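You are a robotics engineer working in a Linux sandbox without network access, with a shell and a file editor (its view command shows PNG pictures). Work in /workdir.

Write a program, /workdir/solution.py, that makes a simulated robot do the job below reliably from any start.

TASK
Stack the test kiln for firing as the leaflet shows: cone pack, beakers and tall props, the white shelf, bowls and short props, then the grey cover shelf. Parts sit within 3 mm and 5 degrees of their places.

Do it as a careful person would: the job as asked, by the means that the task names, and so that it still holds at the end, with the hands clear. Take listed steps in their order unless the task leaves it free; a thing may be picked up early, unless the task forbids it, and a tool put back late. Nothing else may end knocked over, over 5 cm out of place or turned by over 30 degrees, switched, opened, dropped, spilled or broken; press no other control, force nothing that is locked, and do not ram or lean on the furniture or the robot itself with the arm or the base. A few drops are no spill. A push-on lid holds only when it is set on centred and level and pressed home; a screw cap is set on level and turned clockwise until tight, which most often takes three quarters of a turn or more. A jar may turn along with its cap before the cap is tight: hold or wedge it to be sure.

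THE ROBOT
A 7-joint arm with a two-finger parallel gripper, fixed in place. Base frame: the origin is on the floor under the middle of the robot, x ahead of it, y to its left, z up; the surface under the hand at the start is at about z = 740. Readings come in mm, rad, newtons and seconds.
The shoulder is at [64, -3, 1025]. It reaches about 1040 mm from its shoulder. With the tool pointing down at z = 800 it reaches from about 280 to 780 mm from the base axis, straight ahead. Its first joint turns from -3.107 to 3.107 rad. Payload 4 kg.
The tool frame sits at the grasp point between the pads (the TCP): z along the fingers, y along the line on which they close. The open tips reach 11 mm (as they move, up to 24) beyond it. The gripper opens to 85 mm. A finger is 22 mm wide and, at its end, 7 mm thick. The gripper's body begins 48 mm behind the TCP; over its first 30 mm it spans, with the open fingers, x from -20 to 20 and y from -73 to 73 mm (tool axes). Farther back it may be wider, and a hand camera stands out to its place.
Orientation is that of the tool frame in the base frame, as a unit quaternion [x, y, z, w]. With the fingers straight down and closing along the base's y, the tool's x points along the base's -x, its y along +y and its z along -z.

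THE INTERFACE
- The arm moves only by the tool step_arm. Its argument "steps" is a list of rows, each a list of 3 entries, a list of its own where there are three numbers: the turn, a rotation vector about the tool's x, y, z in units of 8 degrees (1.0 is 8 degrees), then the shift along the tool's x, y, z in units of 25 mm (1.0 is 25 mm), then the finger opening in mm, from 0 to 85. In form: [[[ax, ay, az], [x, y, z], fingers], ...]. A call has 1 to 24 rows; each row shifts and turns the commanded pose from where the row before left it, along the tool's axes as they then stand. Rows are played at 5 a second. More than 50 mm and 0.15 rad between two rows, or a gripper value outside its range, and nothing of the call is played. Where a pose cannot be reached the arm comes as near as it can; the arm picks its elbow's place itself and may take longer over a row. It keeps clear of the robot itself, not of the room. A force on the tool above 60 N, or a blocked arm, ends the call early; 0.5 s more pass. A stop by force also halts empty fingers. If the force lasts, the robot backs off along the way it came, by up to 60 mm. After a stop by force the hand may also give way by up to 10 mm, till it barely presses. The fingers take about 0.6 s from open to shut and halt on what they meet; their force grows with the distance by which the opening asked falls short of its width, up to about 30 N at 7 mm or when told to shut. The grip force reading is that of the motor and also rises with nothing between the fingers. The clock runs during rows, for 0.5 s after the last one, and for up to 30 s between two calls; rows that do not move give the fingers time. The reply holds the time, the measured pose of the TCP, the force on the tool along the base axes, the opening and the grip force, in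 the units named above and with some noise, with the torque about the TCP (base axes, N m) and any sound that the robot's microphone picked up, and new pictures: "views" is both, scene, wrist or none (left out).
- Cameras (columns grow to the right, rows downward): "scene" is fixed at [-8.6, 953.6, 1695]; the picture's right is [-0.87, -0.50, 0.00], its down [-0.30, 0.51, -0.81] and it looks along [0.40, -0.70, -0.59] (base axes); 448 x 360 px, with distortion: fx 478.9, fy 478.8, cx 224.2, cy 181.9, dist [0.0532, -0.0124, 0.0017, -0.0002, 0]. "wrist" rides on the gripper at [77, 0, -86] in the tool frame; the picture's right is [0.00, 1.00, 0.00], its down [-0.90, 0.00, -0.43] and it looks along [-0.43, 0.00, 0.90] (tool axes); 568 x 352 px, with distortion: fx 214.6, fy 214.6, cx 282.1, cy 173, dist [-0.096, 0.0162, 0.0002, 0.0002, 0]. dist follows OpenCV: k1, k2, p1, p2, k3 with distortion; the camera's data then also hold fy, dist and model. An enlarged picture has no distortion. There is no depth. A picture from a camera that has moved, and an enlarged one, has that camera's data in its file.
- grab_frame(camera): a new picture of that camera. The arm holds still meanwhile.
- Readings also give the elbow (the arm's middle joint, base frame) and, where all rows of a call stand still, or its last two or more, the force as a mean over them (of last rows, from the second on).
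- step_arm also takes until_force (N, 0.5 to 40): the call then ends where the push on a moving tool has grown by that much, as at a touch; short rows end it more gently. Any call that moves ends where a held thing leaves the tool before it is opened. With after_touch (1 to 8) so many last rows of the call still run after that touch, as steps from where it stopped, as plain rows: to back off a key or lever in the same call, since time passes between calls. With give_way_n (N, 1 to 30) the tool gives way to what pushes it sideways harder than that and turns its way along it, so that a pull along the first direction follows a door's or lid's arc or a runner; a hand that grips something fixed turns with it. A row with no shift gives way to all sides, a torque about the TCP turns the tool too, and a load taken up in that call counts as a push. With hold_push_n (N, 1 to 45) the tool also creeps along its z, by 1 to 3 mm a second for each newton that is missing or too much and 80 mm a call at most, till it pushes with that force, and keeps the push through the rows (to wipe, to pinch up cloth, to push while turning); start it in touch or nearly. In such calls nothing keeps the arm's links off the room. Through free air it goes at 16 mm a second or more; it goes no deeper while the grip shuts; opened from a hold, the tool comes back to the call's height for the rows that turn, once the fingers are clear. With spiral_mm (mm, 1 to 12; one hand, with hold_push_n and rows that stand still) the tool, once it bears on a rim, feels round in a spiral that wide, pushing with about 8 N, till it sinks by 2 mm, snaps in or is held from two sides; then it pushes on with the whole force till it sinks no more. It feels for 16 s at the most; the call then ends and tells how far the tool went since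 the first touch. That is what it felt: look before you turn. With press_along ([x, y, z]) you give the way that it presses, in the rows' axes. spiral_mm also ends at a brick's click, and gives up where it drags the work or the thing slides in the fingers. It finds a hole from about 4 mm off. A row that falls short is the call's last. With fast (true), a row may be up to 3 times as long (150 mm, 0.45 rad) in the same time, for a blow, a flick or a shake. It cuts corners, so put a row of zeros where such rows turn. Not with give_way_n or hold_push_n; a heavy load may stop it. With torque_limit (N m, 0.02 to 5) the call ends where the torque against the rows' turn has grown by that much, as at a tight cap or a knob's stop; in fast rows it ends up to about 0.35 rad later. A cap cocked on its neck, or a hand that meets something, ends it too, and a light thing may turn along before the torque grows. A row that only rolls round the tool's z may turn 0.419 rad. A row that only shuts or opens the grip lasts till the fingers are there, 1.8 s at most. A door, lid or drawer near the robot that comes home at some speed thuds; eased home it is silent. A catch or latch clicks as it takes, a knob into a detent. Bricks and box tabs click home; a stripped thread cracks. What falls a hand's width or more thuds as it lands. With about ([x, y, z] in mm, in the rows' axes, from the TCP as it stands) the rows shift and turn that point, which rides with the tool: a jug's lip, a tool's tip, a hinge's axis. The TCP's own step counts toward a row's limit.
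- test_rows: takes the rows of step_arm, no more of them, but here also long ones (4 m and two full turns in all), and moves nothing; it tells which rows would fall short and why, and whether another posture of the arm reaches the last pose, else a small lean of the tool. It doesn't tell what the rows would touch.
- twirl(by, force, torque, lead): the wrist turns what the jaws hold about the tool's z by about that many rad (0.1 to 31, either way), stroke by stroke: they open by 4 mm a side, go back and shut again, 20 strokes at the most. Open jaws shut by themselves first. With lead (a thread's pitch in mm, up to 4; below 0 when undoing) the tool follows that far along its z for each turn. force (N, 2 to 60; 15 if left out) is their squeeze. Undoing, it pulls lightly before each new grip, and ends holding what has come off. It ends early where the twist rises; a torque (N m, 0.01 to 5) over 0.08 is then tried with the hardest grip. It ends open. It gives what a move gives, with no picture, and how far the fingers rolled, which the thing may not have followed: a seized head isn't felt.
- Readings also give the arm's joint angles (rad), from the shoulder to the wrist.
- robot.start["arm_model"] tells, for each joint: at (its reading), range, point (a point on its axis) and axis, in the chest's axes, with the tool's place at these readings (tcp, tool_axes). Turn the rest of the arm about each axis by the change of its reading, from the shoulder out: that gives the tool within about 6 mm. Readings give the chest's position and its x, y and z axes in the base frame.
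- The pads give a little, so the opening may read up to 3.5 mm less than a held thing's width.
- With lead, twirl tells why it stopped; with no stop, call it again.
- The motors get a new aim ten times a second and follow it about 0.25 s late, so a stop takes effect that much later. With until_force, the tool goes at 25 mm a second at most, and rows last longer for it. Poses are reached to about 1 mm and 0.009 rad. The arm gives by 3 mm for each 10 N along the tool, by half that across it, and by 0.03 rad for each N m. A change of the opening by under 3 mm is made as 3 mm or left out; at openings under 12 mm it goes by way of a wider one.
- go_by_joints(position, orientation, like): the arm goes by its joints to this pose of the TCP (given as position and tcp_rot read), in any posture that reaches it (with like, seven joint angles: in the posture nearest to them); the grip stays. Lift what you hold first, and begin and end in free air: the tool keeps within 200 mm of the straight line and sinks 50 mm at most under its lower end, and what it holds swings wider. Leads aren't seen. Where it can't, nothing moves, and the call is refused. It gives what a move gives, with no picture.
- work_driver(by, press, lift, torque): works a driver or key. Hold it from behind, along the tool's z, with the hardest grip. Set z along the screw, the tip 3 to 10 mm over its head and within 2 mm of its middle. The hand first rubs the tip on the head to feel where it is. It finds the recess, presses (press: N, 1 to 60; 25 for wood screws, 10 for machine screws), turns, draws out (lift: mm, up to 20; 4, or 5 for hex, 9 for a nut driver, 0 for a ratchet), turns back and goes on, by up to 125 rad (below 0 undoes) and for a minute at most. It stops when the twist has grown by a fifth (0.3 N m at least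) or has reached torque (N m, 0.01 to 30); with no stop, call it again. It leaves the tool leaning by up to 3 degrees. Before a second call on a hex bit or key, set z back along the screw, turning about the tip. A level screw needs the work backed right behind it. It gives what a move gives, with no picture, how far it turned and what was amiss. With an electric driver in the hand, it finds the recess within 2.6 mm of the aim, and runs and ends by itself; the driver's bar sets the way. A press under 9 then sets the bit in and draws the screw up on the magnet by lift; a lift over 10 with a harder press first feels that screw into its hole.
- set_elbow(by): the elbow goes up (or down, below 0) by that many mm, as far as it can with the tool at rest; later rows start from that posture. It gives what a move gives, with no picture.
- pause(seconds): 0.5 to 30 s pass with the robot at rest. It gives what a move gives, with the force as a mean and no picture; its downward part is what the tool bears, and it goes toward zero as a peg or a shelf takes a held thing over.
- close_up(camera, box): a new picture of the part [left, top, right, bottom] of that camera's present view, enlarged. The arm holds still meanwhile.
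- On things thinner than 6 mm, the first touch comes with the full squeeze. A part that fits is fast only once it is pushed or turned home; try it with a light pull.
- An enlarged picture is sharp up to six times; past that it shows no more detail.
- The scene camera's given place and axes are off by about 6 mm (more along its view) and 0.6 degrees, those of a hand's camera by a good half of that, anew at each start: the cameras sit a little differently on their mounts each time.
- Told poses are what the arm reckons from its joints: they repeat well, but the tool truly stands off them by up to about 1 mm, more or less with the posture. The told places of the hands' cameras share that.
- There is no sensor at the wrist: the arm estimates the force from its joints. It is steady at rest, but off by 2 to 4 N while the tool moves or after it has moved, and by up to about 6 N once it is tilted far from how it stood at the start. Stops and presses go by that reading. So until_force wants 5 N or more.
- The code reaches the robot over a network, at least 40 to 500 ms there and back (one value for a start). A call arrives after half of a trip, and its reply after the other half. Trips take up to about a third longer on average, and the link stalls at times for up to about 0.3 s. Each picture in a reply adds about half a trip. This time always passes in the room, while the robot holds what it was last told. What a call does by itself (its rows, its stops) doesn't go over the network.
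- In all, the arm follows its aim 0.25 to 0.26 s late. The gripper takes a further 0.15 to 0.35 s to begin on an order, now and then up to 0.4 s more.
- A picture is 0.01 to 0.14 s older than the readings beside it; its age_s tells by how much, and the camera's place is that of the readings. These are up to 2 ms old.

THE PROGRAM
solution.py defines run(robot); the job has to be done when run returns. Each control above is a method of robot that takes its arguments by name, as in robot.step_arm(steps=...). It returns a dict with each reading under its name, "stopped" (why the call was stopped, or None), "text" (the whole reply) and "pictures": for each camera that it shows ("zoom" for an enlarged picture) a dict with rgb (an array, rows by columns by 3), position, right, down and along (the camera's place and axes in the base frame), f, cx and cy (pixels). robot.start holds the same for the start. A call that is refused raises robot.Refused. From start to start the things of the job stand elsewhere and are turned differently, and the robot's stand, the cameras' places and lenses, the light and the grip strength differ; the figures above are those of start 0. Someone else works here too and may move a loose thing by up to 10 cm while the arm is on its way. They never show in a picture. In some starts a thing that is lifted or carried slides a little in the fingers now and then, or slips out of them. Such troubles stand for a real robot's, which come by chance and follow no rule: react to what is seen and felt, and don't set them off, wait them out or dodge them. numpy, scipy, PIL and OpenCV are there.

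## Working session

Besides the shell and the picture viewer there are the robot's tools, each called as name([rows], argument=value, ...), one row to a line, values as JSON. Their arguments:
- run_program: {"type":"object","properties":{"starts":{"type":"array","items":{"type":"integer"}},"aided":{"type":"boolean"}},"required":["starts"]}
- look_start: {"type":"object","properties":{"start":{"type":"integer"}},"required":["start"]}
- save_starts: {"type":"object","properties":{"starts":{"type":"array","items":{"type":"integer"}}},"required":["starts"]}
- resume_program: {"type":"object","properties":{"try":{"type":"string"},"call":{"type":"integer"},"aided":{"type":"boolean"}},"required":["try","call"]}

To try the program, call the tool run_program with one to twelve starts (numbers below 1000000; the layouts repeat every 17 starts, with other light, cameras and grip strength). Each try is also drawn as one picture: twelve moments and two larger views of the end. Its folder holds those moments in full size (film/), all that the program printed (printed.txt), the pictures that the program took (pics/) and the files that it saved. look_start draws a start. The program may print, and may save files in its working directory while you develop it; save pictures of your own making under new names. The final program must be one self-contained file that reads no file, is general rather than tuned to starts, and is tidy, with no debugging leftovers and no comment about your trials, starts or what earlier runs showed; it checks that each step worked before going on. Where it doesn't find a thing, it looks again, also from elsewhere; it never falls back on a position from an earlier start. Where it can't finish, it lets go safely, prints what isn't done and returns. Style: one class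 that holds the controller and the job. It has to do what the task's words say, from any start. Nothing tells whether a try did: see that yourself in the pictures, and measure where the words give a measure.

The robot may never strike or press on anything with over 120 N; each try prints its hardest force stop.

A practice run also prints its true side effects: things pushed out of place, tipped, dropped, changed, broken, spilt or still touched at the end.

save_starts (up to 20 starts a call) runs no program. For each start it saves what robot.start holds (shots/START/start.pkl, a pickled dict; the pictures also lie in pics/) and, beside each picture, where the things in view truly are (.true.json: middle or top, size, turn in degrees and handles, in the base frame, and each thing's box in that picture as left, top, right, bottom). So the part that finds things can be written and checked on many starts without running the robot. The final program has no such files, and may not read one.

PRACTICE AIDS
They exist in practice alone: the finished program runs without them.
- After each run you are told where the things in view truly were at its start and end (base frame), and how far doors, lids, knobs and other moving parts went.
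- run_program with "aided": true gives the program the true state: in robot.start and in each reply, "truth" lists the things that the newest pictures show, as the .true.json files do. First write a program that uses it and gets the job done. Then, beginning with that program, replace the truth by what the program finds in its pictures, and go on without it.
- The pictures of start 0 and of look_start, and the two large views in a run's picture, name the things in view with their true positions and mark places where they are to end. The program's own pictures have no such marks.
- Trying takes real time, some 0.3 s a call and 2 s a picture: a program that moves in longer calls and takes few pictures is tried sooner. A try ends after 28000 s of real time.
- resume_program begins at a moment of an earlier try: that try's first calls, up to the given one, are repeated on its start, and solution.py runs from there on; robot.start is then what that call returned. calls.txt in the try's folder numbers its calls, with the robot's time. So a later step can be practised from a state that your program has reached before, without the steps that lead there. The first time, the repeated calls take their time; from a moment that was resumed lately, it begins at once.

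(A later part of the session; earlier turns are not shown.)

```bash
cd /workdir; cat dev/core.py
```

```text
"""Stacks the test kiln for firing. Lengths are in mm, angles in rad."""
from types import SimpleNamespace as Record

import cv2
import numpy as np
from scipy.ndimage import gaussian_filter1d
from scipy.optimize import least_squares
from scipy.spatial.transform import Rotation

DEG = np.pi / 180
UP = np.array([0.0, 0.0, 1.0])
FINGERS_DOWN = np.diag([1.0, -1.0, -1.0])
THIRDS = np.array([0, 120, 240]) * DEG

TABLE_Z = 740.0
TABLE_FRONT, TABLE_BACK, TABLE_HALF = 440.0, 270.0, 685.0
KILN_HEIGHT, KILN_RADIUS = 60.0, 131.0
COLLAR_CIRCLE, COLLAR_RADIUS, COLLAR_HEIGHT = 76.0, 18.5, 7.0
BEAKER_CIRCLE, BOWL_CIRCLE = 64.0, 68.6
BEAKER_RING = 22.4
BEAKER_PLACES = {"blue beaker": 180 * DEG, "yellow beaker": 60 * DEG, "green beaker": -60 * DEG}
SHELF_HOLE, SPOKE_WIDTH, REST_HEIGHT, REST_RADIUS = 42.2, 16.0, 30.0, 60.0
PACK_SIZE, PACK_EDGE = np.array([44.0, 20.0, 13.3]), 3.2
CONE_PLACES, CONE_PROFILE = (-13, 0, 13), [(5.1, 13.3), (1.5, 45.8)]
LEAFLET_FOOT, LEAFLET_SLANT, LEAFLET_SPAN = 225.0, 33 * DEG, 280.0
# Upright cylinders (x, y, top, radius) in the kiln's frame: its body, collars and feet, its hood and the hood's handle.
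FIXTURES = np.array([(0, 0, 0, KILN_RADIUS)]
                    + [(COLLAR_CIRCLE * np.cos(a), COLLAR_CIRCLE * np.sin(a), COLLAR_HEIGHT, COLLAR_RADIUS) for a in THIRDS]
                    + [(x, y, 6 - KILN_HEIGHT, 18) for x in (-105, 105) for y in (-105, 105)]
                    + [(260, -540, 192, 141)] + [(107, y, 120, 22) for y in (-570, -550, -530, -510)])

# A profile is a list of (radius, height). A colour is a range of hue in degrees and a least saturation.
BEAKER = dict(shape="round", height=58.0, radius=23.0, hold=13.0,
              profile=[(18, 0), (20.8, 11), (23, 58), (19.2, 58)])
PROP = dict(shape="round", radius=13.0, hold=14.0, colour=(60, 82, 0.2))
SHELF = dict(shape="shelf", height=9.0, radius=95.0, colour=None)
KINDS = {
    "cone pack": Record(shape="pack", height=46.0, radius=24.0, colour=(43, 70, 0.2)),
    "blue beaker": Record(colour=(195, 255, 0.1), **BEAKER),
    "yellow beaker": Record(colour=(76, 100, 0.2), **BEAKER),
    "green beaker": Record(colour=(105, 180, 0.07), **BEAKER),
    "tall prop": Record(height=74.0, profile=[(7.3, 1.8), (13, 0.8), (13, 72.6), (7.3, 72.2)], **PROP),
    "white shelf": Record(**SHELF),
    "bowl": Record(shape="round", height=32.0, radius=23.0, hold=10.0, colour=(15, 55, 0.17),
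                   profile=[(15.1, 0), (21.9, 11.6), (23, 32), (19.3, 32)]),
    "short prop": Record(height=50.0, profile=[(7.3, 1.8), (13, 0.8), (13, 48.6), (7.3, 48.2)], **PROP),
    "grey shelf": Record(**SHELF),
}
PARTS = (["cone pack", *BEAKER_PLACES] + ["tall prop"] * 3 + ["white shelf"]
         + ["bowl"] * 3 + ["short prop"] * 3 + ["grey shelf"])
GOOD_FIT, FAIR_FIT, SURE_FIT = 0.6, 0.7, 0.87
# Rounds of camera places over the table, in the kiln's frame: (x, y) and the height.
SURVEYS = [([(-110, -300), (-110, 0), (-110, 280), (110, 230), (110, 0), (110, -270)], 330),
           ([(40, -470), (-200, -440), (-220, -150), (-220, 150), (-200, 440), (40, 450), (150, 130), (150, -130)], 300)]


class KilnStacker:
    """Controller and job. A hand pose is (x, y, z, yaw, roll, lean): the hand camera
    stands out toward yaw, and lean swings the fingertips toward that side."""

    def __init__(self, robot):
        self.robot = robot
        self.reading = robot.start
        self.opening = 85.0
        self.begun = False
        self.held = None
        self.things = []
        self.refuted = []
        self.rests = []
        self.places = []
        self.kiln = None
        self.table = TABLE_Z
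        self.mount = np.zeros(6)
        self.cast = np.zeros(2)
        self.models = {name: self.edge_model(kind) for name, kind in KINDS.items()}
        model = robot.start["arm_model"]
        joints = np.array(model["point"])
        self.shoulder = np.array([*joints[0, :2], joints[1, 2]]) + robot.start["chest position"]
        self.upper_arm = np.linalg.norm(joints[3] - joints[1])
        self.forearm = np.linalg.norm(joints[5] - joints[3])
        self.hand_length = np.linalg.norm(model["tcp"] - joints[5])
        self.lens = robot.start["pictures"]["wrist"]
        turn = self.measured_turn()
        self.eye = (self.lens["position"] - np.array(self.reading["position"])) @ turn
        self.eye_axes = self.picture_axes(self.lens) @ turn

    # ---- geometry ----

    @staticmethod
    def wrap(angle):
        return (angle + np.pi) % (2 * np.pi) - np.pi

    @staticmethod
    def apart(one, other):
        """The level distance between points."""
        return np.linalg.norm(np.asarray(one)[..., :2] - np.asarray(other)[..., :2], axis=-1)

    @staticmethod
    def heading(angle):
        return np.stack([np.cos(angle), np.sin(angle), np.zeros_like(angle)], -1)

    @staticmethod
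    def spin(angle):
        return Rotation.from_rotvec(angle * UP).as_matrix()

    @staticmethod
    def turn_of(pose):
        return Rotation.from_euler("ZXY", np.asarray(pose)[..., 3:] * [1, 1, -1]).as_matrix() @ FINGERS_DOWN

    def azimuth(self, point):
        return np.arctan2(point[..., 1] - self.shoulder[1], point[..., 0] - self.shoulder[0])

    def pose_of(self, point, turn):
        outward = self.azimuth(point)
        yaw = outward + self.wrap(np.arctan2(turn[..., 0, 1], -turn[..., 1, 1]) - outward)
        roll, lean = np.arcsin(np.clip(-turn[..., 2, 1], -1, 1)), np.arctan2(turn[..., 2, 0], -turn[..., 2, 2])
        return np.concatenate([point, np.stack([yaw, roll, lean], -1)], -1)

    def measured_turn(self):
        return Rotation.from_quat(self.reading["tcp_rot"]).as_matrix()

    def pose(self):
        return self.pose_of(np.array(self.reading["position"]), self.measured_turn())

    @staticmethod
    def raised(pose, by):
        return pose + np.array([0, 0, by, 0, 0, 0])

    # ---- what the arm reaches and what the hand would touch ----

    def wrist(self, poses):
        return poses[..., :3] - self.hand_length * self.turn_of(poses)[..., 2] - self.shoulder

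    def stretch(self, load):
        """The least and the greatest distance from shoulder to wrist; a shelf is too heavy for a straight arm."""
        heavy = load is not None and KINDS[load.kind].shape == "shelf"
        return 275.0, self.upper_arm + self.forearm - (27 if heavy else 7)

    def reachable(self, poses, load=None):
        """Whether the arm takes these poses with its elbow up and its joints off their stops."""
        turn, wrist = self.turn_of(poses), self.wrist(poses)
        least, most = self.stretch(load)
        span = np.linalg.norm(wrist, axis=-1)
        outward = self.heading(np.arctan2(wrist[..., 1], wrist[..., 0]))
        dip = np.arccos(np.clip((span**2 + self.forearm**2 - self.upper_arm**2) / (2 * span * self.forearm), -1, 1))
        pitch = (np.arcsin(wrist[..., 2] / span) - dip)[..., None]
        forearm = np.cos(pitch) * outward + np.sin(pitch) * UP
        bend = np.arccos(np.clip((forearm * turn[..., 2]).sum(-1), -1, 1))
        hinge = np.cross(forearm, turn[..., 2]) / np.maximum(np.sin(bend), 1e-6)[..., None]
        return ((span > least - 1) & (span < most + 1) & (bend > 0.3) & (bend < 1.95)
                & ((hinge * np.cross(UP, outward)).sum(-1) > -0.2)
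                & ((hinge * turn[..., 1]).sum(-1) < 0.87))

    def within_reach(self, poses):
        """The poses, shifted level toward or away from the shoulder as far as the arm's length demands."""
        wrist = self.wrist(poses)
        flat = np.linalg.norm(wrist[..., :2], axis=-1)
        low, high = (np.sqrt(np.maximum(span**2 - wrist[..., 2] ** 2, 0)) for span in self.stretch(self.held and self.held.thing))
        poses = poses.copy()
        poses[..., :2] += wrist[..., :2] * (np.clip(flat, low, high) / flat - 1)[..., None]
        return poses

    @staticmethod
    def tip(opening):
        """How far the fingertips reach beyond the TCP: they swing on links of 57.5 mm."""
        return np.sqrt(57.5**2 - (opening / 2 - 5.7) ** 2) - 33.0

    def hand_shape(self, opening):
        """Balls (x, y, z, radius) in the tool frame that cover the hand and the wrist."""
        tip, gap = self.tip(opening), opening / 2
        half = [(x, gap + y, tip - back, 0) for back in (0, 9, 18, 27, 36)
                for x, y in ((-11, 0), (11, 0), (-11, 7.5), (11, 7.5),
                             (-7, 7.5 + back / 4.5), (0, 7.5 + back / 4.5), (7, 7.5 + back / 4.5))]
        half += [(x, gap + y, tip - back, 8) for x in (-12, 0, 12) for y, back in ((8, 45), (17, 47), (25, 51))]
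        half += [(x, y, z, 10) for x in (-7, 7)
                 for y, z in np.linspace((gap + 25, tip - 51), (50 + gap / 3, -88), 4)[1:]]
        half += [(x, y, -58, 10) for x in (-10, 10) for y in (8, 24)]
        half += [(-48, 11, z, 18) for z in (-92, -115)] + [(62, y, -155, 28) for y in (10, 28)]
        half = np.array(half, float)
        middle = [(0, 0, -100, 40), (83, 0, -98, 25), (58, 0, -115, 18)]
        middle += [(0, 0, z, 49) for z in (-140, -180, -220, -260, -310)]
        return np.vstack([half, half * [1, -1, 1, 1], middle])

    def outline(self, thing):
        """Balls (x, y, z, radius) in the thing's own frame that cover it."""
        kind = KINDS[thing.kind]
        if kind.shape == "pack":
            return np.array([(x, 0, 6, 13) for x in (-13, 0, 13)]
                            + [(x, 0, z, 5) for x in (-13, 0, 13) for z in (22, 32, 42)], float)
        if kind.shape == "shelf":
            rim = self.heading(np.arange(0, 360, 10) * DEG)
            return np.vstack([np.column_stack([rim * r + UP, np.full(len(rim), 8)]) for r in (88, 62, 35)])
        rim = self.heading(np.arange(0, 360, 30) * DEG) * (kind.radius - 3)
        return np.vstack([np.column_stack([rim + z * UP, np.full(len(rim), 3)])
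                          for z in np.linspace(3, kind.height - 3, 4)])

    def obstacles(self, without=None):
        """Upright cylinders (x, y, top, radius, bottom) for all that stands on the table."""
        if self.kiln is None:
            return np.array([[0.0, 0.0, self.table, 0.0, 0.0]])
        posts = [(*(self.kiln.point + self.kiln.turn @ post[:3]), post[3], 0) for post in FIXTURES]
        posts += [(*rest, 0) for rest in self.rests]
        return np.array(posts + [post for thing in self.things if thing is not without for post in self.cylinders(thing)])

    def cylinders(self, thing):
        kind = KINDS[thing.kind]
        if kind.shape == "pack" or not self.upright(thing):
            balls = self.outline(thing)
            middles = balls[:, :3] @ thing.turn.T + thing.point
            return [(x, y, z + radius, radius, z - radius) for (x, y, z), radius in zip(middles, balls[:, 3])]
        top = thing.point[2] + kind.height
        collars = thing.point + COLLAR_CIRCLE * self.heading(THIRDS) @ thing.turn.T
        return [(*thing.point[:2], top, kind.radius, thing.point[2])] + [
            (x, y, top + COLLAR_HEIGHT, COLLAR_RADIUS, top) for x, y, _ in collars if thing.kind == "white shelf"]

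    def carried(self, poses, balls):
        return np.einsum("nij,kj->nki", self.turn_of(poses), balls[:, :3]) + poses[:, None, :3]

    def lowest(self, poses, balls):
        return (self.carried(poses, balls)[..., 2] - balls[:, 3]).min(1)

    def clearance(self, poses, balls, without=None, ground=-np.inf):
        """For each pose, the least distance between the balls that ride on the tool and all that rises above the ground."""
        posts = self.obstacles(without).astype(np.float32)
        points = self.carried(poses, balls)
        x, y, z = np.moveaxis(points.astype(np.float32), -1, 0)
        gap = np.full_like(z, 1e3)
        if self.kiln is not None:
            behind = (points - self.kiln.point) @ self.kiln.turn
            board = (LEAFLET_FOOT - behind[..., 0]) * np.cos(LEAFLET_SLANT) + (z - self.table) * np.sin(LEAFLET_SLANT)
            gap = np.maximum(board, abs(behind[..., 1]) - LEAFLET_SPAN)
        for px, py, top, radius, _ in posts[posts[:, 2] > ground + 2.5]:
            beside, above = np.hypot(x - px, y - py) - radius, z - top
            gap = np.minimum(gap, np.where((beside > 0) & (above > 0), np.hypot(beside, above), np.maximum(beside, above)))
        return (gap - balls[:, 3]).min(1)

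    def moving_shape(self):
        balls = self.hand_shape(self.opening if self.held is None else self.held.width)
        if self.held is None:
            return balls
        load = self.outline(self.held.thing)
        load[:, :3] = load[:, :3] @ self.held.turn.T + self.held.point
        return np.vstack([balls, load])

    # ---- moving ----

    def play(self, poses, **options):
        """Plays the poses as rows; tells whether all of them ran."""
        for first in range(0, len(poses), 24):
            point, turn = np.array(self.reading["position"]), self.measured_turn()
            rows = []
            for pose in poses[first:first + 24]:
                goal = self.turn_of(pose)
                swing = Rotation.from_matrix(turn.T @ goal).as_rotvec() / (8 * DEG)
                rows.append([swing.tolist(), (turn.T @ (pose[:3] - point) / 25).tolist(), float(self.opening)])
                point, turn = pose[:3], goal
            self.reading = self.robot.step_arm(steps=rows, **options)
            if self.reading["stopped"]:
                return False
        return True

    def pace(self, path, step):
        """Poses along the path, one for each row, that start and end gently and rest at the end."""
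        legs = np.diff(path, axis=0)
        rows = np.maximum(np.linalg.norm(legs[:, :3], axis=1) / step, np.linalg.norm(legs[:, 3:], axis=1) / 0.125)
        along = np.concatenate([[0], np.cumsum(rows + 1e-9)])
        count = int(np.ceil(along[-1])) + 1
        strides = np.minimum(np.minimum(np.arange(1, count + 1), np.arange(count, 0, -1)) / 2, 1)
        marks = np.concatenate([np.cumsum(strides) / strides.sum(), [1, 1]]) * along[-1]
        return np.column_stack([np.interp(marks, along, column) for column in path.T])

    def straight(self, goal, step=25.0, **options):
        path = self.within_reach(np.linspace(self.pose(), goal, 12))
        path[0], path[-1] = self.pose(), goal
        return self.play(self.pace(path, step), **options)

    def settle(self, goal):
        for _ in range(2):
            error = self.pose() - goal
            if np.linalg.norm(error[:3]) < 1.0 and np.linalg.norm(error[3:]) < 0.012:
                break
            if np.linalg.norm(error[:3]) > 15 or not self.play(np.array([goal + error / 3] * 3)):
                return False
        return np.linalg.norm(self.pose()[:3] - goal[:3]) < 3

    def sweep(self, start, goal):
        """Poses round the shoulder from start to goal. They lean less on the way where the wrist would else flip over."""
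        across = np.linspace(start, goal, 30)
        reach = np.linspace(self.apart(start, self.shoulder), self.apart(goal, self.shoulder), 30)
        bearing = np.linspace(self.azimuth(start), self.azimuth(goal), 30)
        across[:, :2] = self.shoulder[:2] + reach[:, None] * self.heading(bearing)[:, :2]
        between, lean = across[1:-1], np.eye(6)[5]
        margins = np.outer(8 * DEG * np.sin(np.linspace(0, np.pi, len(between))), lean)
        for _ in range(20):
            probes = self.within_reach(self.raised(between + margins, 40))
            between[~self.reachable(probes) & (between[:, 5] > 0)] -= 3 * DEG * lean
        self.note('sweep', across, np.linspace(start, goal, 30)) #DEV
        return across

    def route(self, goal):
        """A path to the goal: up, round the shoulder at the lowest height that clears everything, and down."""
        start, balls = self.pose(), self.moving_shape()
        without = self.held and self.held.thing
        across = self.sweep(start, goal)
        slope = across[:, 2].copy()
        ceiling = np.full(len(across), self.table + KINDS["tall prop"].height)
        for thing in self.on_kiln():
            over = self.apart(across, self.kiln.point) < KILN_RADIUS + 40
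            ceiling = np.maximum(ceiling, self.span(thing)[1] * over * (thing is not without))
        for height in np.arange(slope.min(), slope.max() + 400, 10):
            across[:, 2] = np.maximum(slope, height)
            poses = self.within_reach(across)
            if ((self.lowest(poses, balls) - ceiling).min() > 12
                    and self.clearance(poses, balls, without).min() > (27 if self.held else 18)):
                break
        path = self.within_reach(np.vstack([np.linspace(start, across[0], 8), across, np.linspace(across[-1], goal, 8)]))
        path[0], path[-1] = start, goal
        return path

    def travel(self, goal):
        """Goes to the goal over all that stands in the way; tells whether the hand got there."""
        for attempt in range(3):
            if self.held and not self.holds():
                return False
            joints = self.reading["joint angles"]
            if attempt == 2 or (joints[5] < -0.5 and not self.held):
                self.unfold()
            elif abs(joints[2]) > 0.8:
                self.reading = self.robot.set_elbow(by=300)
            arrived = self.play(self.pace(self.route(goal), 32.0 if self.held else 44.0))
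            if arrived and self.near(self.pose(), goal, 10, 0.08):
                return not self.held or self.holds()
        return False

    def near(self, pose, other, shift, turn):
        return np.linalg.norm(pose[:3] - other[:3]) < shift and np.linalg.norm(self.wrap(pose[3:] - other[3:])) < turn

    def descend(self, goal, height):
        """Lines up at this height over the goal and goes down to it, or until the hand meets something."""
        path = np.array([self.pose(), self.raised(goal, height), goal])
        return self.play(self.pace(path, 5.0), until_force=12) and self.settle(goal)

    def rise(self, by, step=10.0):
        return self.straight(self.within_reach(self.raised(self.pose(), by)), step)

    def holds(self):
        return self.reading["width"] > self.held.width - 6

    def fingers(self, opening):
        self.opening = opening
        self.reading = self.robot.step_arm(steps=[[[0, 0, 0], [0, 0, 0], float(opening)]] * 3)

    def unfold(self):
        """Takes the arm, high over the table, to its plain posture: elbow up, wrist bent down, camera outward."""
        outward = float(np.clip(self.azimuth(self.pose()), -0.5, 0.5))
        self.rise(max(0, self.table + 400 - self.pose()[2]), 40)
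        for reach, height, lean in ((460, 440, 0), (570, 400, 50), (570, 410, 45), (480, 500, 25)):
            goal = np.array([*(self.shoulder + reach * self.heading(outward))[:2], self.table + height, outward, 0, lean * DEG])
            try:
                self.reading = self.robot.go_by_joints(
                    position=goal[:3].tolist(), orientation=Rotation.from_matrix(self.turn_of(goal)).as_quat().tolist(),
                    like=[outward, 0.3, 0.0, 1.2, 0.0, 1.6, 0.0])
                return
            except self.robot.Refused:
                self.straight(goal, until_force=20)

    # ---- the hand camera ----

    @staticmethod
    def picture_axes(picture):
        left, _, right = np.linalg.svd([picture["right"], picture["down"], picture["along"]])
        return left @ right

    def eye_pose(self, eye, yaw, lean, roll=0.0):
        """The hand pose that puts the camera at eye."""
        pose = np.array([*eye, yaw, roll, lean])
        pose[:3] -= self.turn_of(pose) @ self.eye
        return self.within_reach(pose)

    def look(self, points=None):
        """A picture from where the hand stands, enlarged on these points if there are any."""
        height, width = self.lens["rgb"].shape[:2]
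        box = [0, 0, width, height]
        if points is not None:
            local = ((points - self.reading["position"]) @ self.measured_turn() - self.eye) @ self.eye_axes.T
            flat = local[:, :2] / np.maximum(local[:, 2:], 20)
            flat /= 1 - self.lens["dist"][0] * (flat**2).sum(1, keepdims=True)
            pixels = flat * self.lens["f"] + [self.lens["cx"], self.lens["cy"]]
            low = np.clip(pixels.min(0) - 6, 0, [width - 60, height - 40])
            box = [*low, *np.clip(pixels.max(0) + 6, low + [60, 40], [width, height])]
        reply = self.robot.close_up(camera="wrist", box=[int(edge) for edge in box])
        picture = reply["pictures"]["zoom"]
        axes = self.picture_axes(picture)
        turn = axes.T @ self.eye_axes
        return self.develop(Record(rgb=picture["rgb"].astype(np.float32), eye=np.array(picture["position"]), axes=axes,
                                   f=picture["f"], middle=np.array([picture["cx"], picture["cy"]]) - 0.5,
                                   tcp=np.array(self.reading["position"]), turn=turn, width=self.reading["width"]))

    def camera(self, view, mount=None):
        """Where the camera truly stood, and its axes."""
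        mount = self.mount if mount is None else mount
        return view.eye + mount[:3] @ view.axes, Rotation.from_rotvec(mount[3:]).as_matrix() @ view.axes

    def project(self, view, points, mount=None):
        eye, axes = self.camera(view, mount)
        local = (points - eye) @ axes.T
        return local[..., :2] / np.maximum(local[..., 2:], 1) * view.f + view.middle

    @staticmethod
    def sample(image, pixels, outside=0.0):
        grid = pixels.astype(np.float32).reshape(-1, pixels.shape[-2], 2)
        values = cv2.remap(image, grid[..., 0], grid[..., 1], cv2.INTER_LINEAR, borderValue=(outside,) * 4)
        return values.reshape(pixels.shape[:-1] + image.shape[2:])

    @staticmethod
    def blank(image, pixels):
        """Sets the image to zero within the hull of these pixels."""
        cv2.fillConvexPoly(image, cv2.convexHull(np.clip(pixels, -9000, 9000).astype(np.int32)), 0)

    def unhidden(self, view):
        """1 where the hand does not hide the picture."""
        mask = np.ones(view.rgb.shape[:2], np.float32)
        tip, gap = self.tip(view.width), view.width / 2
        blocks = [[(x, y, z) for x in (-24, 24) for y in (-80, 80) for z in (-46, -60)]]
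        for side in (-1, 1):
            blocks.append([(x, side * (gap + y), tip + z) for x in (-12.5, 12.5)
                           for y, z in ((-1.5, 1.5), (9, 1.5), (17, -38), (-1.5, -38))])
            blocks.append([(x, side * (gap + y), tip + z) for x in (-21, 21)
                           for y, z in ((0, -36), (30, -38), (38, -75), (-gap / 2, -75))])
        for block in blocks:
            self.blank(mask, self.project(view, np.array(block) @ view.turn.T + view.tcp))
        return mask

    def floor_plan(self, view, image, corner, size, z, cell):
        """The image as it falls on the level plane at z; rows run along x and columns along y."""
        x, y = np.meshgrid(*(corner[i] + np.arange(0, size[i], cell) for i in (0, 1)), indexing="ij")
        return self.sample(image, self.project(view, np.stack([x, y, np.full_like(x, z)], -1)))

    @staticmethod
    def ring_mean(plan, inner, outer, cell):
        """At each cell, the mean of the plan between two radii."""
        reach = int(np.ceil(outer / cell)) + 1
        radius = np.hypot(*np.mgrid[-reach:reach + 1, -reach:reach + 1]) * cell
        kernel = np.clip(np.minimum(radius - inner, outer - radius) / cell + 0.5, 0, 1).astype(np.float32)
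        return cv2.filter2D(plan, -1, kernel / kernel.sum(), borderType=cv2.BORDER_CONSTANT)

    def circle(self, radius, z=0.0, centre=(0, 0, 0), count=48):
        """Points on a level circle and the outward directions there."""
        outward = self.heading(np.arange(count) * 2 * np.pi / count)
        return centre + outward * radius + z * UP, outward

    # ---- the kiln ----

    def find_kiln(self, view):
        """The kiln floor, roughly: a pale, warm disc with a blue, a yellow and a green ring."""
        corner, size, cell = np.array([250.0, -900.0]), (800, 1800), 4.0
        floor = self.table + KILN_HEIGHT
        plan = self.floor_plan(view, view.rgb * view.clear[..., None], corner, size, floor, cell)
        pale = plan[..., :2].mean(-1) / np.median(plan[plan.min(-1) > 0])
        pale = np.clip((pale - 1.15) / 0.25, 0, 1).astype(np.float32)
        score = (np.minimum(self.ring_mean(pale, -9, 45, cell), self.ring_mean(pale, 98, 122, cell))
                 - self.ring_mean(pale, 136, 160, cell))
        if score.max() < 0.5:
            return None
        return np.array([*(corner + cell * np.array(np.unravel_index(score.argmax(), score.shape))), floor])

    def orient_kiln(self, view, centre):
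        """The floor's pose from its three painted rings."""
        cell, corner = 1.0, centre[:2] - 130
        plan = np.log(self.floor_plan(view, view.rgb, corner, (260, 260), centre[2], cell) + 8)
        tints = {"blue beaker": plan[..., 2] - plan[..., 0], "green beaker": plan[..., 1] - plan[..., 0],
                 "yellow beaker": plan[..., 0] - plan[..., 2]}
        scores = {}
        for name, tint in tints.items():
            beside = np.maximum(self.ring_mean(tint, 14, 18, cell), self.ring_mean(tint, 27, 31, cell))
            scores[name] = cv2.dilate(self.ring_mean(tint, 20.5, 24.5, cell) - beside, np.ones((3, 3)))
        yaws = np.arange(0, 360, 1.5) * DEG
        shifts = np.mgrid[-24:25, -24:25].reshape(2, -1).T
        total = []
        for name, bearing in BEAKER_PLACES.items():
            cells = np.rint(130 + shifts + BEAKER_CIRCLE * self.heading(yaws + bearing)[:, None, :2]).astype(int)
            total.append(np.sqrt(np.maximum(scores[name][cells[..., 0], cells[..., 1]], 0)))
        total = np.mean(total, 0) + np.min(total, 0)
        yaw, shift = np.unravel_index(total.argmax(), total.shape)
        if total.max() < 0.4:
            return None
        return Record(point=centre + [*shifts[shift], 0], turn=self.spin(yaws[yaw]))

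    def painted_rings(self, view, reach):
        """Points of the kiln's painted rings: in the kiln's frame, the way across there, and the pixels."""
        rings = [self.circle(BEAKER_RING, 0, self.heading(a) * BEAKER_CIRCLE) for a in BEAKER_PLACES.values()]
        points, across = (np.vstack(part) for part in zip(*rings))
        offsets = np.arange(-reach, reach + 0.1, 0.2)
        lines = (points[:, None] + offsets[:, None] * across[:, None]) @ self.kiln.turn.T + self.kiln.point
        pixels = self.project(view, lines)
        colours = self.sample(view.rgb, pixels)
        paint = np.linalg.norm(colours - np.median(colours, 1, keepdims=True), axis=-1)
        weights = np.maximum(paint - paint.max(1, keepdims=True) / 2, 0)
        good = ((self.sample(view.clear, pixels).min(1) > 0.9) & (paint.max(1) > 20)
                & ((weights > 0).sum(1) < 26))
        found = (weights[good, :, None] * pixels[good]).sum(1) / weights[good].sum(1)[:, None]
        return points[good], across[good], found

    def calibrate(self, views):
        """Fits the kiln's pose and the way the camera sits on its mount to the painted rings in all views."""
        values = np.array([*self.mount, *self.kiln.point, Rotation.from_matrix(self.kiln.turn).as_rotvec()[2]])
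        for reach in (12, 9, 6, 6):
            marks = [self.painted_rings(view, reach) for view in views]
            if sum(len(mark[0]) > 40 for mark in marks) < 3:
                return False

            def misfit(x):
                errors = [x[:3] / 25, x[3:6] * 25, [(x[8] - TABLE_Z - KILN_HEIGHT) / 25]]
                for view, (points, across, pixels) in zip(views, marks):
                    eye, axes = self.camera(view, x[:6])
                    rays = np.column_stack([(pixels - view.middle) / view.f, np.ones(len(pixels))]) @ axes
                    seen = (eye + rays * ((x[8] - eye[2]) / rays[:, 2:]) - x[6:9]) @ self.spin(x[9])
                    errors.append((np.linalg.norm(seen - points + BEAKER_RING * across, axis=1) - BEAKER_RING) / 3)
                return np.concatenate(errors)

            fit = least_squares(misfit, values, loss="soft_l1", f_scale=0.15, x_scale="jac")
            values = fit.x
            self.mount = values[:6]
            self.kiln = Record(point=values[6:9], turn=self.spin(values[9]))
        self.table = values[8] - KILN_HEIGHT
        return 3 * np.median(abs(fit.fun)) < 0.5

    def measure_kiln(self):
        """Finds the kiln and calibrates the camera on it."""
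        for side in (0, -250, 250, -450, 450):
            eye = np.array([self.shoulder[0] + 520, self.pose()[1] * 0.5 + side, self.table + 560])
            self.travel(self.eye_pose(eye, 0.0, 18 * DEG))
            overview = self.look()
            centre = self.find_kiln(overview)
            if centre is None:
                continue
            rim = self.circle(110, 0, centre)[0]
            views = []
            outward = self.azimuth(centre)
            for shift, height, yaw, lean in ((0, 250, 0, 22), (130, 270, 0, 15), (-130, 270, 0, 15), (0, 240, -95, 8),
                                             (0, 210, 0, 0), (0, 240, 95, 8), (0, 200, 0, 38)):
                yaw, lean = outward + yaw * DEG, lean * DEG
                slant = np.tan(21 * DEG - lean) * self.heading(yaw)
                eye = centre + height * (UP + slant) + shift * self.heading(outward + np.pi / 2)
                self.travel(self.eye_pose(eye, yaw, lean))
                views.append(self.look(rim))
            self.kiln = self.orient_kiln(views[0], centre)
            if self.kiln is not None and self.calibrate(views):
                table = self.project(overview, np.vstack([self.circle(r, -KILN_HEIGHT, centre)[0] for r in (170, 200, 230)]))
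                self.cast = np.median(self.chroma(self.sample(overview.rgb, table)[self.sample(overview.clear, table) > 0.9]), 0)
                return True
            self.kiln, self.mount, self.table = None, np.zeros(6), TABLE_Z
        return False

    #SEE
```

```bash
cd /workdir; cat dev/see.py
```

```text
    # ---- the parts' shapes ----

    @staticmethod
    def loft(rings, painted):
        """Points on the edges of the surface through these closed rings. Each row holds the point, the way along
        the edge, the normals on its two sides, whether it is a crease and whether it has the part's colour."""
        rings = np.array(rings, float)
        ahead = np.roll(rings, -1, axis=1)
        normals = np.cross(ahead[1:] - rings[:-1], rings[1:] - ahead[:-1])
        normals /= np.linalg.norm(normals, axis=-1, keepdims=True)
        rows = []
        for i, j in np.ndindex(len(rings) - 2, rings.shape[1]):
            edges = [(ahead[i + 1, j], normals[i, j], i in (0, len(rings) - 3))]
            if i + 3 < len(rings):
                edges.append((rings[i + 2, j], normals[i + 1, j - 1], False))
            for end, beside, outermost in edges:
                start, normal = rings[i + 1, j], normals[i + 1, j]
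                count, crease = int(np.ceil(np.linalg.norm(end - start) / 4.2)), outermost or beside @ normal < 0.75
                rows += [[*(start + (end - start) * (k + 0.5) / count), *((end - start) / count), *beside, *normal, crease, painted]
                         for k in range(count)]
        return np.array(rows)

    def edge_model(self, kind):
        def solid(rings, painted=True):
            first, last = ((ring + ring.mean(0)) / 2 for ring in (rings[0], rings[-1]))
            return self.loft([first, *rings, last], painted)

        if kind.shape == "round":
            return solid([self.circle(radius * 1.002, z, count=36)[0] for radius, z in kind.profile])
        if kind.shape == "pack":
            bearings = (np.arange(4)[:, None] * 90 + [0, 30, 60, 90]).ravel() * DEG
            core = np.repeat([(1, 1, 0), (-1, 1, 0), (-1, -1, 0), (1, -1, 0)], 4, axis=0) * (PACK_SIZE / 2 - PACK_EDGE)
            base = [core + PACK_EDGE * np.cos(a) * self.heading(bearings)
                    + (PACK_SIZE[2] / 2 + np.sign(a) * (PACK_SIZE[2] / 2 - PACK_EDGE) + PACK_EDGE * np.sin(a)) * UP
                    for a in np.array([-75, -45, -15, 15, 45, 75]) * DEG]
            base = [base[0] * [0.01, 0.01, 1], *base, base[-1] * [0.01, 0.01, 1]]
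            corners = self.heading(THIRDS - np.pi / 2)
            cones = [solid([corners * radius + (x, 0, z) for radius, z in CONE_PROFILE], False) for x in CONE_PLACES]
            return np.vstack([solid(base), *cones])
        edge = np.arcsin(SPOKE_WIDTH / 2 / SHELF_HOLE)
        window = np.vstack([SHELF_HOLE * self.heading(np.linspace(120 * DEG - edge, edge, 16)),
                            SPOKE_WIDTH / np.sqrt(3) * self.heading(60 * DEG)])
        wider = 2 * window - window.mean(0)
        top = kind.height * UP
        parts = [self.loft(np.array([wider, window, window + top, wider + top]) @ self.spin(a).T, False) for a in THIRDS]
        return np.vstack([solid([self.circle(kind.radius, z, count=72)[0] for z in (0, kind.height)], False), *parts])

    # ---- seeing the parts ----

    @staticmethod
    def chroma(rgb):
        red, green, blue = np.moveaxis(np.log(rgb + 6), -1, 0)
        return np.stack([red - green, (red + green) / 2 - blue], -1)

    def develop(self, view):
        """Adds to a picture what the search for parts works on."""
        smooth = cv2.GaussianBlur(view.rgb, (0, 0), np.clip(view.f / 400, 0.5, 1.3))
        tint = (self.chroma(smooth) - self.cast).astype(np.float32)
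        view.tone, view.clear, view.colours = np.log(smooth + 12), self.unhidden(view), {}
        view.hue = np.degrees(np.arctan2(tint[..., 1], tint[..., 0])) % 360
        view.saturation = np.linalg.norm(tint, axis=-1)
        return view

    @staticmethod
    def colour(view, name):
        """How much each pixel has the colour of this kind of part."""
        if name not in view.colours:
            low, high, pale = KINDS[name].colour or (-9, 369, 1e-9)
            view.colours[name] = (np.clip((view.saturation / pale - 1) / 0.75, 0, 1)
                                  * np.clip(np.minimum(view.hue - low, high - view.hue) / 4 + 0.6, 0, 1))
        return view.colours[name]

    def polarity(self, view, name, pixels, outward):
        """1 at edges that may be the outline of a part of this kind, and little where its colour is stronger outside."""
        inside, outside = (self.sample(self.colour(view, name), side) * self.sample(view.saturation, side)
                           for side in (pixels - outward, pixels + outward))
        return np.clip(((inside + 0.05) / (outside + 0.05) - 0.55) / 0.3, 0.1, 1)

    def in_sight(self, points, eye, posts):
        """Whether none of the upright cylinders stands between these points and the camera above them."""
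        rays, offsets = (eye - points)[:, None], posts[:, :2] - points[:, None, :2]
        enter, leave = (np.clip((z - points[:, 2:]) / np.maximum(rays[..., 2], 1), 0, 1) for z in (posts[:, 4], posts[:, 2] - 2))
        nearest = np.clip((offsets * rays[..., :2]).sum(-1) / ((rays[..., :2] ** 2).sum(-1) + 1e-6), enter, leave)
        return ~((leave > enter) & (np.linalg.norm(offsets - nearest[..., None] * rays[..., :2], axis=-1) < posts[:, 3])).any(1)

    def contour(self, thing, view, posts):
        """The thing's edges that the camera sees: points in the base frame, the way outward across them in the picture,
        their lengths as seen, and the pixels to a millimetre."""
        model, eye = self.models[thing.kind], self.camera(view)[0]
        sight = (eye - thing.point) @ thing.turn - model[:, :3]
        front, back = ((model[:, k:k + 3] * sight).sum(1) > 0 for k in (6, 9))
        shown = (front != back) | (front & (model[:, 12] > 0))
        model, outline = model[shown], (front != back)[shown]
        points = model[:, :3] @ thing.turn.T + thing.point
        along, outward = (self.project(view, points + way @ thing.turn.T) - self.project(view, points)
                          for way in (model[:, 3:6], model[:, 6:9] + model[:, 9:12]))
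        length = np.linalg.norm(along, axis=1) + 1e-6
        across = along[:, ::-1] * [1, -1] / length[:, None]
        across[(across * outward).sum(1) < 0] *= -1
        scale = view.f / max((thing.point - eye) @ view.axes[2], 40)
        length = np.minimum(length / scale, 5)
        return Record(points=points, across=across, painted=model[:, 13] > 0, outline=outline, scale=scale,
                      length=length, weight=length * self.in_sight(points, eye, posts))

    def likeness(self, thing, views, posts, shifts=np.zeros((1, 3)), slack=1.3):
        """For each shift of the thing, the share of its contour that shows as an edge of its colour, and how many
        whole views of it that share rests on."""
        found, seen = np.zeros(len(shifts)), np.zeros(len(shifts))
        for view in views:
            edges = self.contour(thing, view, posts)
            pixels = self.project(view, edges.points + shifts[:, None])
            telling = np.where(edges.painted, 1, 0.25)
            weight = telling * edges.weight * self.sample(view.clear, pixels) / (telling @ edges.length)
            if not weight.any():
                continue
            step, colour = edges.across * max(1.2, slack * edges.scale), self.colour(view, thing.kind)
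            contrast = np.linalg.norm(self.sample(view.tone, pixels + step) - self.sample(view.tone, pixels - step), axis=-1)
            inside, outside = self.sample(colour, pixels - step), self.sample(colour, pixels + step)
            painted = np.where(edges.outline, inside * self.polarity(view, thing.kind, pixels, step), np.maximum(inside, outside))
            found += (weight * np.minimum(contrast / 0.3, 1) * np.where(edges.painted, painted, 1)).sum(1)
            seen += weight.sum(1)
        return found / (seen + 0.05), seen

    def coloured_share(self, thing, views):
        """The share of the thing's visible surface that has its colour, and how much of the surface that is."""
        model, posts = self.models[thing.kind], self.obstacles(thing)
        points = model[:, :3] @ thing.turn.T + thing.point
        found = seen = 0.0
        for view in views:
            eye, pixels = self.camera(view)[0], self.project(view, points)
            facing = ((model[:, 9:12] @ thing.turn.T) * (eye - points)).sum(1) > 0.3 * np.linalg.norm(eye - thing.point)
            weight = facing * model[:, 13] * self.in_sight(points, eye, posts) * self.sample(view.clear, pixels)
            found, seen = found + weight @ self.sample(self.colour(view, thing.kind), pixels), seen + weight.sum()
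        return found / (seen + 1), seen / len(model)

    @staticmethod
    def shifted(thing, twist, pivot):
        turn = Rotation.from_rotvec(twist[3:]).as_matrix()
        return Record(kind=thing.kind, point=pivot + turn @ (thing.point - pivot) + twist[:3], turn=turn @ thing.turn)

    def refine(self, thing, views, posts, freedom, pivot=None, prior=None):
        """Fits the thing's contour to the edges in the pictures. Each row of freedom is a way in which it may
        differ from its pose so far: a shift and a turn about the pivot, as large as is to be expected."""
        pivot = thing.point if pivot is None else pivot
        amounts = np.zeros(len(freedom)) if prior is None else prior
        fitted = self.shifted(thing, amounts @ freedom, pivot)
        for reach in (3.0, 2.0, 1.2, 0.8):
            slopes, gaps, weights = [], [], []
            for view in views:
                edges = self.contour(fitted, view, posts)
                span = max(1.6, reach * edges.scale)
                offsets = np.linspace(-span, span, 25)
                pixels = self.project(view, edges.points)
                lines = pixels[:, None] + offsets[:, None] * edges.across[:, None]
                step = edges.across[:, None] * 0.8
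                contrast = np.linalg.norm(self.sample(view.tone, lines + step) - self.sample(view.tone, lines - step), axis=-1)
                contrast *= np.where((edges.outline & edges.painted)[:, None], self.polarity(view, thing.kind, lines, 2.5 * step), 1)
                best = (contrast * (1 - 0.6 * (offsets / span) ** 2)).argmax(1)[:, None]
                peak = np.maximum(contrast - 0.7 * np.take_along_axis(contrast, best, 1), 1e-9)
                peak *= abs(offsets - offsets[best]) < 2
                moves = freedom[:, None, :3] + np.cross(freedom[:, None, 3:], edges.points - pivot)
                slope = ((self.project(view, edges.points + 0.01 * moves) - pixels) * edges.across).sum(-1).T * 100
                blur = np.hypot(0.5, 0.15 * edges.scale)
                slopes.append(slope / blur)
                gaps.append((peak * offsets).sum(1) / peak.sum(1) / blur)
                weights.append(edges.weight / 12 * self.sample(view.clear, lines).min(1) * np.clip(contrast.max(1) / 0.15 - 0.2, 0, 1))
            slopes, gaps, weights = np.vstack(slopes), np.concatenate(gaps), np.concatenate(weights)
            change = np.zeros(len(freedom))
            for _ in range(5):
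                trust = weights / (1 + ((gaps - slopes @ change) / (1.2 * reach)) ** 2)
                change = np.linalg.solve(slopes.T * trust @ slopes + np.eye(len(freedom)), slopes.T * trust @ gaps - amounts)
            amounts = amounts + change
            fitted = self.shifted(thing, amounts @ freedom, pivot)
        return fitted

    def postures(self, name, fallen):
        """The ways in which a part stands, or lies when it has fallen: its turn and its origin's height over the ground."""
        kind, yaws = KINDS[name], np.arange(0, 360, 15) * DEG
        if not fallen:
            return [(self.spin(yaw), 0.0) for yaw in {"round": yaws[:1], "pack": yaws[:12], "shelf": yaws[:8]}[kind.shape]]
        if kind.shape == "round":
            (low_radius, low), (high_radius, high) = kind.profile[1:3]
            tipped = Rotation.from_euler("y", np.pi / 2 - np.arctan2(high_radius - low_radius, high - low)).as_matrix()
        else:
            tipped = Rotation.from_euler("x", np.pi / 2).as_matrix()
        lift = -(self.models[name][:, :3] @ tipped[2]).min()
        if "prop" in name:
            return [(self.spin(yaw) @ tipped, lift) for yaw in yaws[:12]]
        return [(self.spin(yaw) @ tipped, lift) for yaw in yaws] + [(FINGERS_DOWN, kind.height)] * (kind.shape == "round")

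    @staticmethod
    def resting(name, spot, turn, lift):
        """A part in this posture with its middle over the spot."""
        return Record(kind=name, point=spot + lift * UP - turn[:, 2] * [1, 1, 0] * KINDS[name].height / 2, turn=turn)

    @staticmethod
    def middle(thing):
        return thing.point + thing.turn[:, 2] * KINDS[thing.kind].height / 2

    def best_fit(self, guesses, views, posts, reach, loose=False):
        """The guess that fits the pictures best once it is shifted by up to reach and refined, with its likeness.
        A loose thing may also be tilted or stand higher or lower."""
        steps = np.linspace(-reach, reach, 2 * int(np.ceil(reach / 3)) + 1)
        shifts = np.stack(np.meshgrid(steps, steps, 0), -1).reshape(-1, 3)
        rough = []
        for guess in guesses:
            share, seen = self.likeness(guess, views, posts, shifts, 2.0)
            share *= np.minimum(seen / (0.7 * seen.max() + 1e-6), 1)
            rough.append((share.max(), Record(kind=guess.kind, point=guess.point + shifts[share.argmax()], turn=guess.turn)))
        fits = []
        for _, guess in sorted(rough, key=lambda pair: -pair[0])[:3]:
            spins = KINDS[guess.kind].shape != "round" or abs(guess.turn[2, 2]) < 0.9
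            freedom = np.diag([4, 4, 6 * loose, 0.15 * loose, 0.15 * loose, 0.15 * spins])
            fit = self.refine(guess, views, posts, freedom, self.middle(guess))
            fit.likeness, fit.seen = (value[0] for value in self.likeness(fit, views, posts))
            fits.append(fit)
        return max(fits, key=lambda fit: self.likeness(fit, views, posts, slack=0.8)[0][0] + 0.02 * self.upright(fit))

    def on_table(self, points):
        local = (points - self.kiln.point) @ self.kiln.turn
        back = np.where(abs(local[..., 1]) < LEAFLET_SPAN, LEAFLET_FOOT, TABLE_BACK)
        return (local[..., 0] > -TABLE_FRONT) & (local[..., 0] < back) & (abs(local[..., 1]) < TABLE_HALF)

    def plans(self, views, images, z, centre, half, cell):
        """The mean of one image from each view on the level plane at z, where the hand does not hide it."""
        corner, size = centre[:2] - half, 2 * np.asarray(half)
        seen = sum(self.floor_plan(view, view.clear, corner, size, z, cell) for view in views)
        total = sum(self.floor_plan(view, view.clear * image, corner, size, z, cell) for view, image in zip(views, images))
        cells = np.stack(np.meshgrid(*(corner[i] + np.arange(0, size[i], cell) for i in (0, 1)), z, indexing="ij"), -1)[:, :, 0]
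        return total / np.maximum(seen, 0.5), seen, cells

    @staticmethod
    def peaks(score, cells, least, apart, count):
        spots = []
        while len(spots) < count and score.max() > least:
            spots.append(cells[np.unravel_index(score.argmax(), score.shape)])
            score = np.where(np.linalg.norm(cells - spots[-1], axis=-1) < apart, -np.inf, score)
        return spots

    def supports(self):
        """The level surfaces that small parts come to rest on, highest first: middle and radius."""
        shelves = [(thing.point + KINDS[thing.kind].height * UP, KINDS[thing.kind].radius)
                   for thing in self.things if KINDS[thing.kind].shape == "shelf"]
        levels = shelves + [(self.kiln.point, KILN_RADIUS), (self.kiln.point - KILN_HEIGHT * UP, TABLE_HALF * 1.5)]
        return sorted(levels, key=lambda level: -level[0][2])

    def coloured_spots(self, name, views):
        """Spots on the supports where the colour of this kind of part stands out, and no known part explains it."""
        shapes = [self.models[thing.kind][:, :3] @ thing.turn.T + thing.point for thing in self.things]
        shapes.append(np.vstack([self.circle(KILN_RADIUS, z, self.kiln.point)[0] for z in (0, 20 - KILN_HEIGHT)]))
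        spots = []
        for centre, radius in self.supports():
            images = [self.colour(view, name) * np.minimum(view.saturation / (4 * KINDS[name].colour[2]), 2) for view in views]
            for view, image in zip(views, images):
                for shape in shapes:
                    if shape[:, 2].max() > centre[2] + 5:
                        self.blank(image, self.project(view, shape))
            share, seen, cells = self.plans(views, images, centre[2] + 11, centre, [min(radius, TABLE_FRONT), min(radius, TABLE_HALF)], 3.0)
            score = (self.ring_mean(share, -9, 12, 3.0) - self.ring_mean(share, 45, 60, 3.0)) * np.minimum(0.6 + 0.2 * seen, 1)
            score *= self.on_table(cells) & (self.apart(cells, centre) < radius)
            if radius > KILN_RADIUS:
                for *foot, taken in [(*self.kiln.point, KILN_RADIUS), *self.rests]:
                    score *= self.apart(cells, foot) > taken
            spots += [spot - 11 * UP for spot in self.peaks(score, cells, 0.25, 26, 18)]
        return sorted(spots, key=lambda spot: spot[2])

    def shelf_spots(self, views):
        """Spots where the pictures show a pale disc with a darker middle, at the heights at which shelves lie."""
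        spots = []
        for z in (self.table + REST_HEIGHT, self.kiln.point[2] + 100):
            light, seen, cells = self.plans(views, [view.tone.mean(-1) for view in views], z + 9, self.kiln.point, [TABLE_FRONT, TABLE_HALF], 3.0)
            light = np.where(seen > 0.5, light, np.median(light[seen > 0.5]))
            hole, inner, outer, beyond = (self.ring_mean(light, *radii, 3.0) for radii in ((18, 38), (47, 62), (78, 90), (100, 112)))
            score = np.minimum(inner - hole, 2 * (outer - beyond)) * self.on_table(cells)
            spots += [spot - 9 * UP for spot in self.peaks(score, cells, 0.08, 100, 3)]
        return spots

    def overlaps(self, thing):
        """Whether the thing would reach into the kiln's body or into a known part."""
        points = self.models[thing.kind][:, :3] @ thing.turn.T + thing.point - self.kiln.point
        if ((np.linalg.norm(points[:, :2], axis=1) < KILN_RADIUS - 4) & (points[:, 2] < -10)).any():
            return True
        balls = self.outline(thing)[:, :3] @ thing.turn.T + thing.point
        return any(np.linalg.norm(balls[:, None] - (self.outline(other)[:, :3] @ other.turn.T + other.point), axis=-1).min() < 3.5
                   or np.linalg.norm(self.middle(thing) - self.middle(other)) < 20 for other in self.things)

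    def missing(self):
        return [name for name in KINDS if sum(thing.kind == name for thing in self.things) < PARTS.count(name)]

    def find_parts(self, views, least=0.0):
        """Adds to the known things those missing ones that the pictures show, standing or fallen, with this merit at least."""
        if any(KINDS[name].shape == "shelf" for name in self.missing()):
            for spot in self.shelf_spots(views):
                guesses = [Record(kind="white shelf", point=spot, turn=turn) for turn, _ in self.postures("white shelf", False)]
                fit = self.best_fit(guesses, views, self.obstacles(), 9)
                if fit.likeness < GOOD_FIT:
                    fit = self.best_fit([fit], views, self.obstacles(), 9, loose=True)
                fit.kind = self.shelf_kind(fit, views)
                self.admit(fit)
        for fit in self.candidates(views, fallen=False):
            if self.merit(fit) > SURE_FIT:
                self.admit(fit)
        for postures in [(False, True)] if self.begun else [(False,), (True,)]:
            fits = [fit for fallen in postures for fit in self.candidates(views, fallen)]
            for fit in sorted(fits, key=self.merit, reverse=True):
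                if self.merit(fit) > least:
                    self.admit(fit)

    def candidates(self, views, fallen):
        """Fits of a standing or a fallen part at each spot that has the colour of a missing one."""
        for colour in dict.fromkeys(KINDS[name].colour for name in self.missing() if KINDS[name].colour):
            names = [name for name in KINDS if KINDS[name].colour == colour]
            for spot in self.coloured_spots(names[0], views):
                if not set(names) & set(self.missing()):
                    break
                posts, probe = self.obstacles(), Record(kind=names[0], point=spot, turn=np.eye(3))
                best = sorted(views, key=lambda view: np.linalg.norm(view.eye - spot) / 1000 - self.likeness(probe, [view], posts)[1][0])
                guesses = [self.resting(name, spot, *posture) for name in names for posture in self.postures(name, fallen)]
                yield self.best_fit(guesses, best[:3], posts, 21)

    def merit(self, fit):
        """How far a fit can be trusted: less if little of it is seen, or if a closer look has shown the like of it wrong."""
        wrong = sum(other.kind == fit.kind and np.linalg.norm(self.middle(other) - self.middle(fit)) < 12 for other in self.refuted)
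        return fit.likeness - 0.15 * max(1.7 - fit.seen, 0) - 0.15 * wrong

    def shelf_kind(self, shelf, views):
        """Tells the shelves apart by how light they are against the table."""
        ratios = []
        for view in views:
            face = self.project(view, self.circle(55, 9)[0] @ shelf.turn.T + shelf.point)
            around = self.project(view, self.circle(190, 0, shelf.point * [1, 1, 0] + self.table * UP)[0])
            lights = [self.sample(view.tone, pixels).mean(-1)[self.sample(view.clear, pixels) > 0.9] for pixels in (face, around)]
            if min(map(len, lights)) > 12:
                ratios.append(np.median(lights[0]) - np.median(lights[1]))
        return "white shelf" if ratios and np.median(ratios) > 0.47 else "grey shelf"

    def admit(self, fit):
        """Takes a good fit among the known things. What has fallen, or turns up once the work has begun, wants a closer look."""
        if (fit.likeness > GOOD_FIT and fit.seen > 0.3 and fit.kind in self.missing()
                and not self.overlaps(fit) and not self.covered(fit)):
            fit.place, fit.doubted = None, False
            fit.inspected = self.upright(fit) and fit.kind != "cone pack" and not self.begun
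            self.things.append(fit)
        self.note('admit', fit, any(fit is t for t in self.things)) #DEV
```

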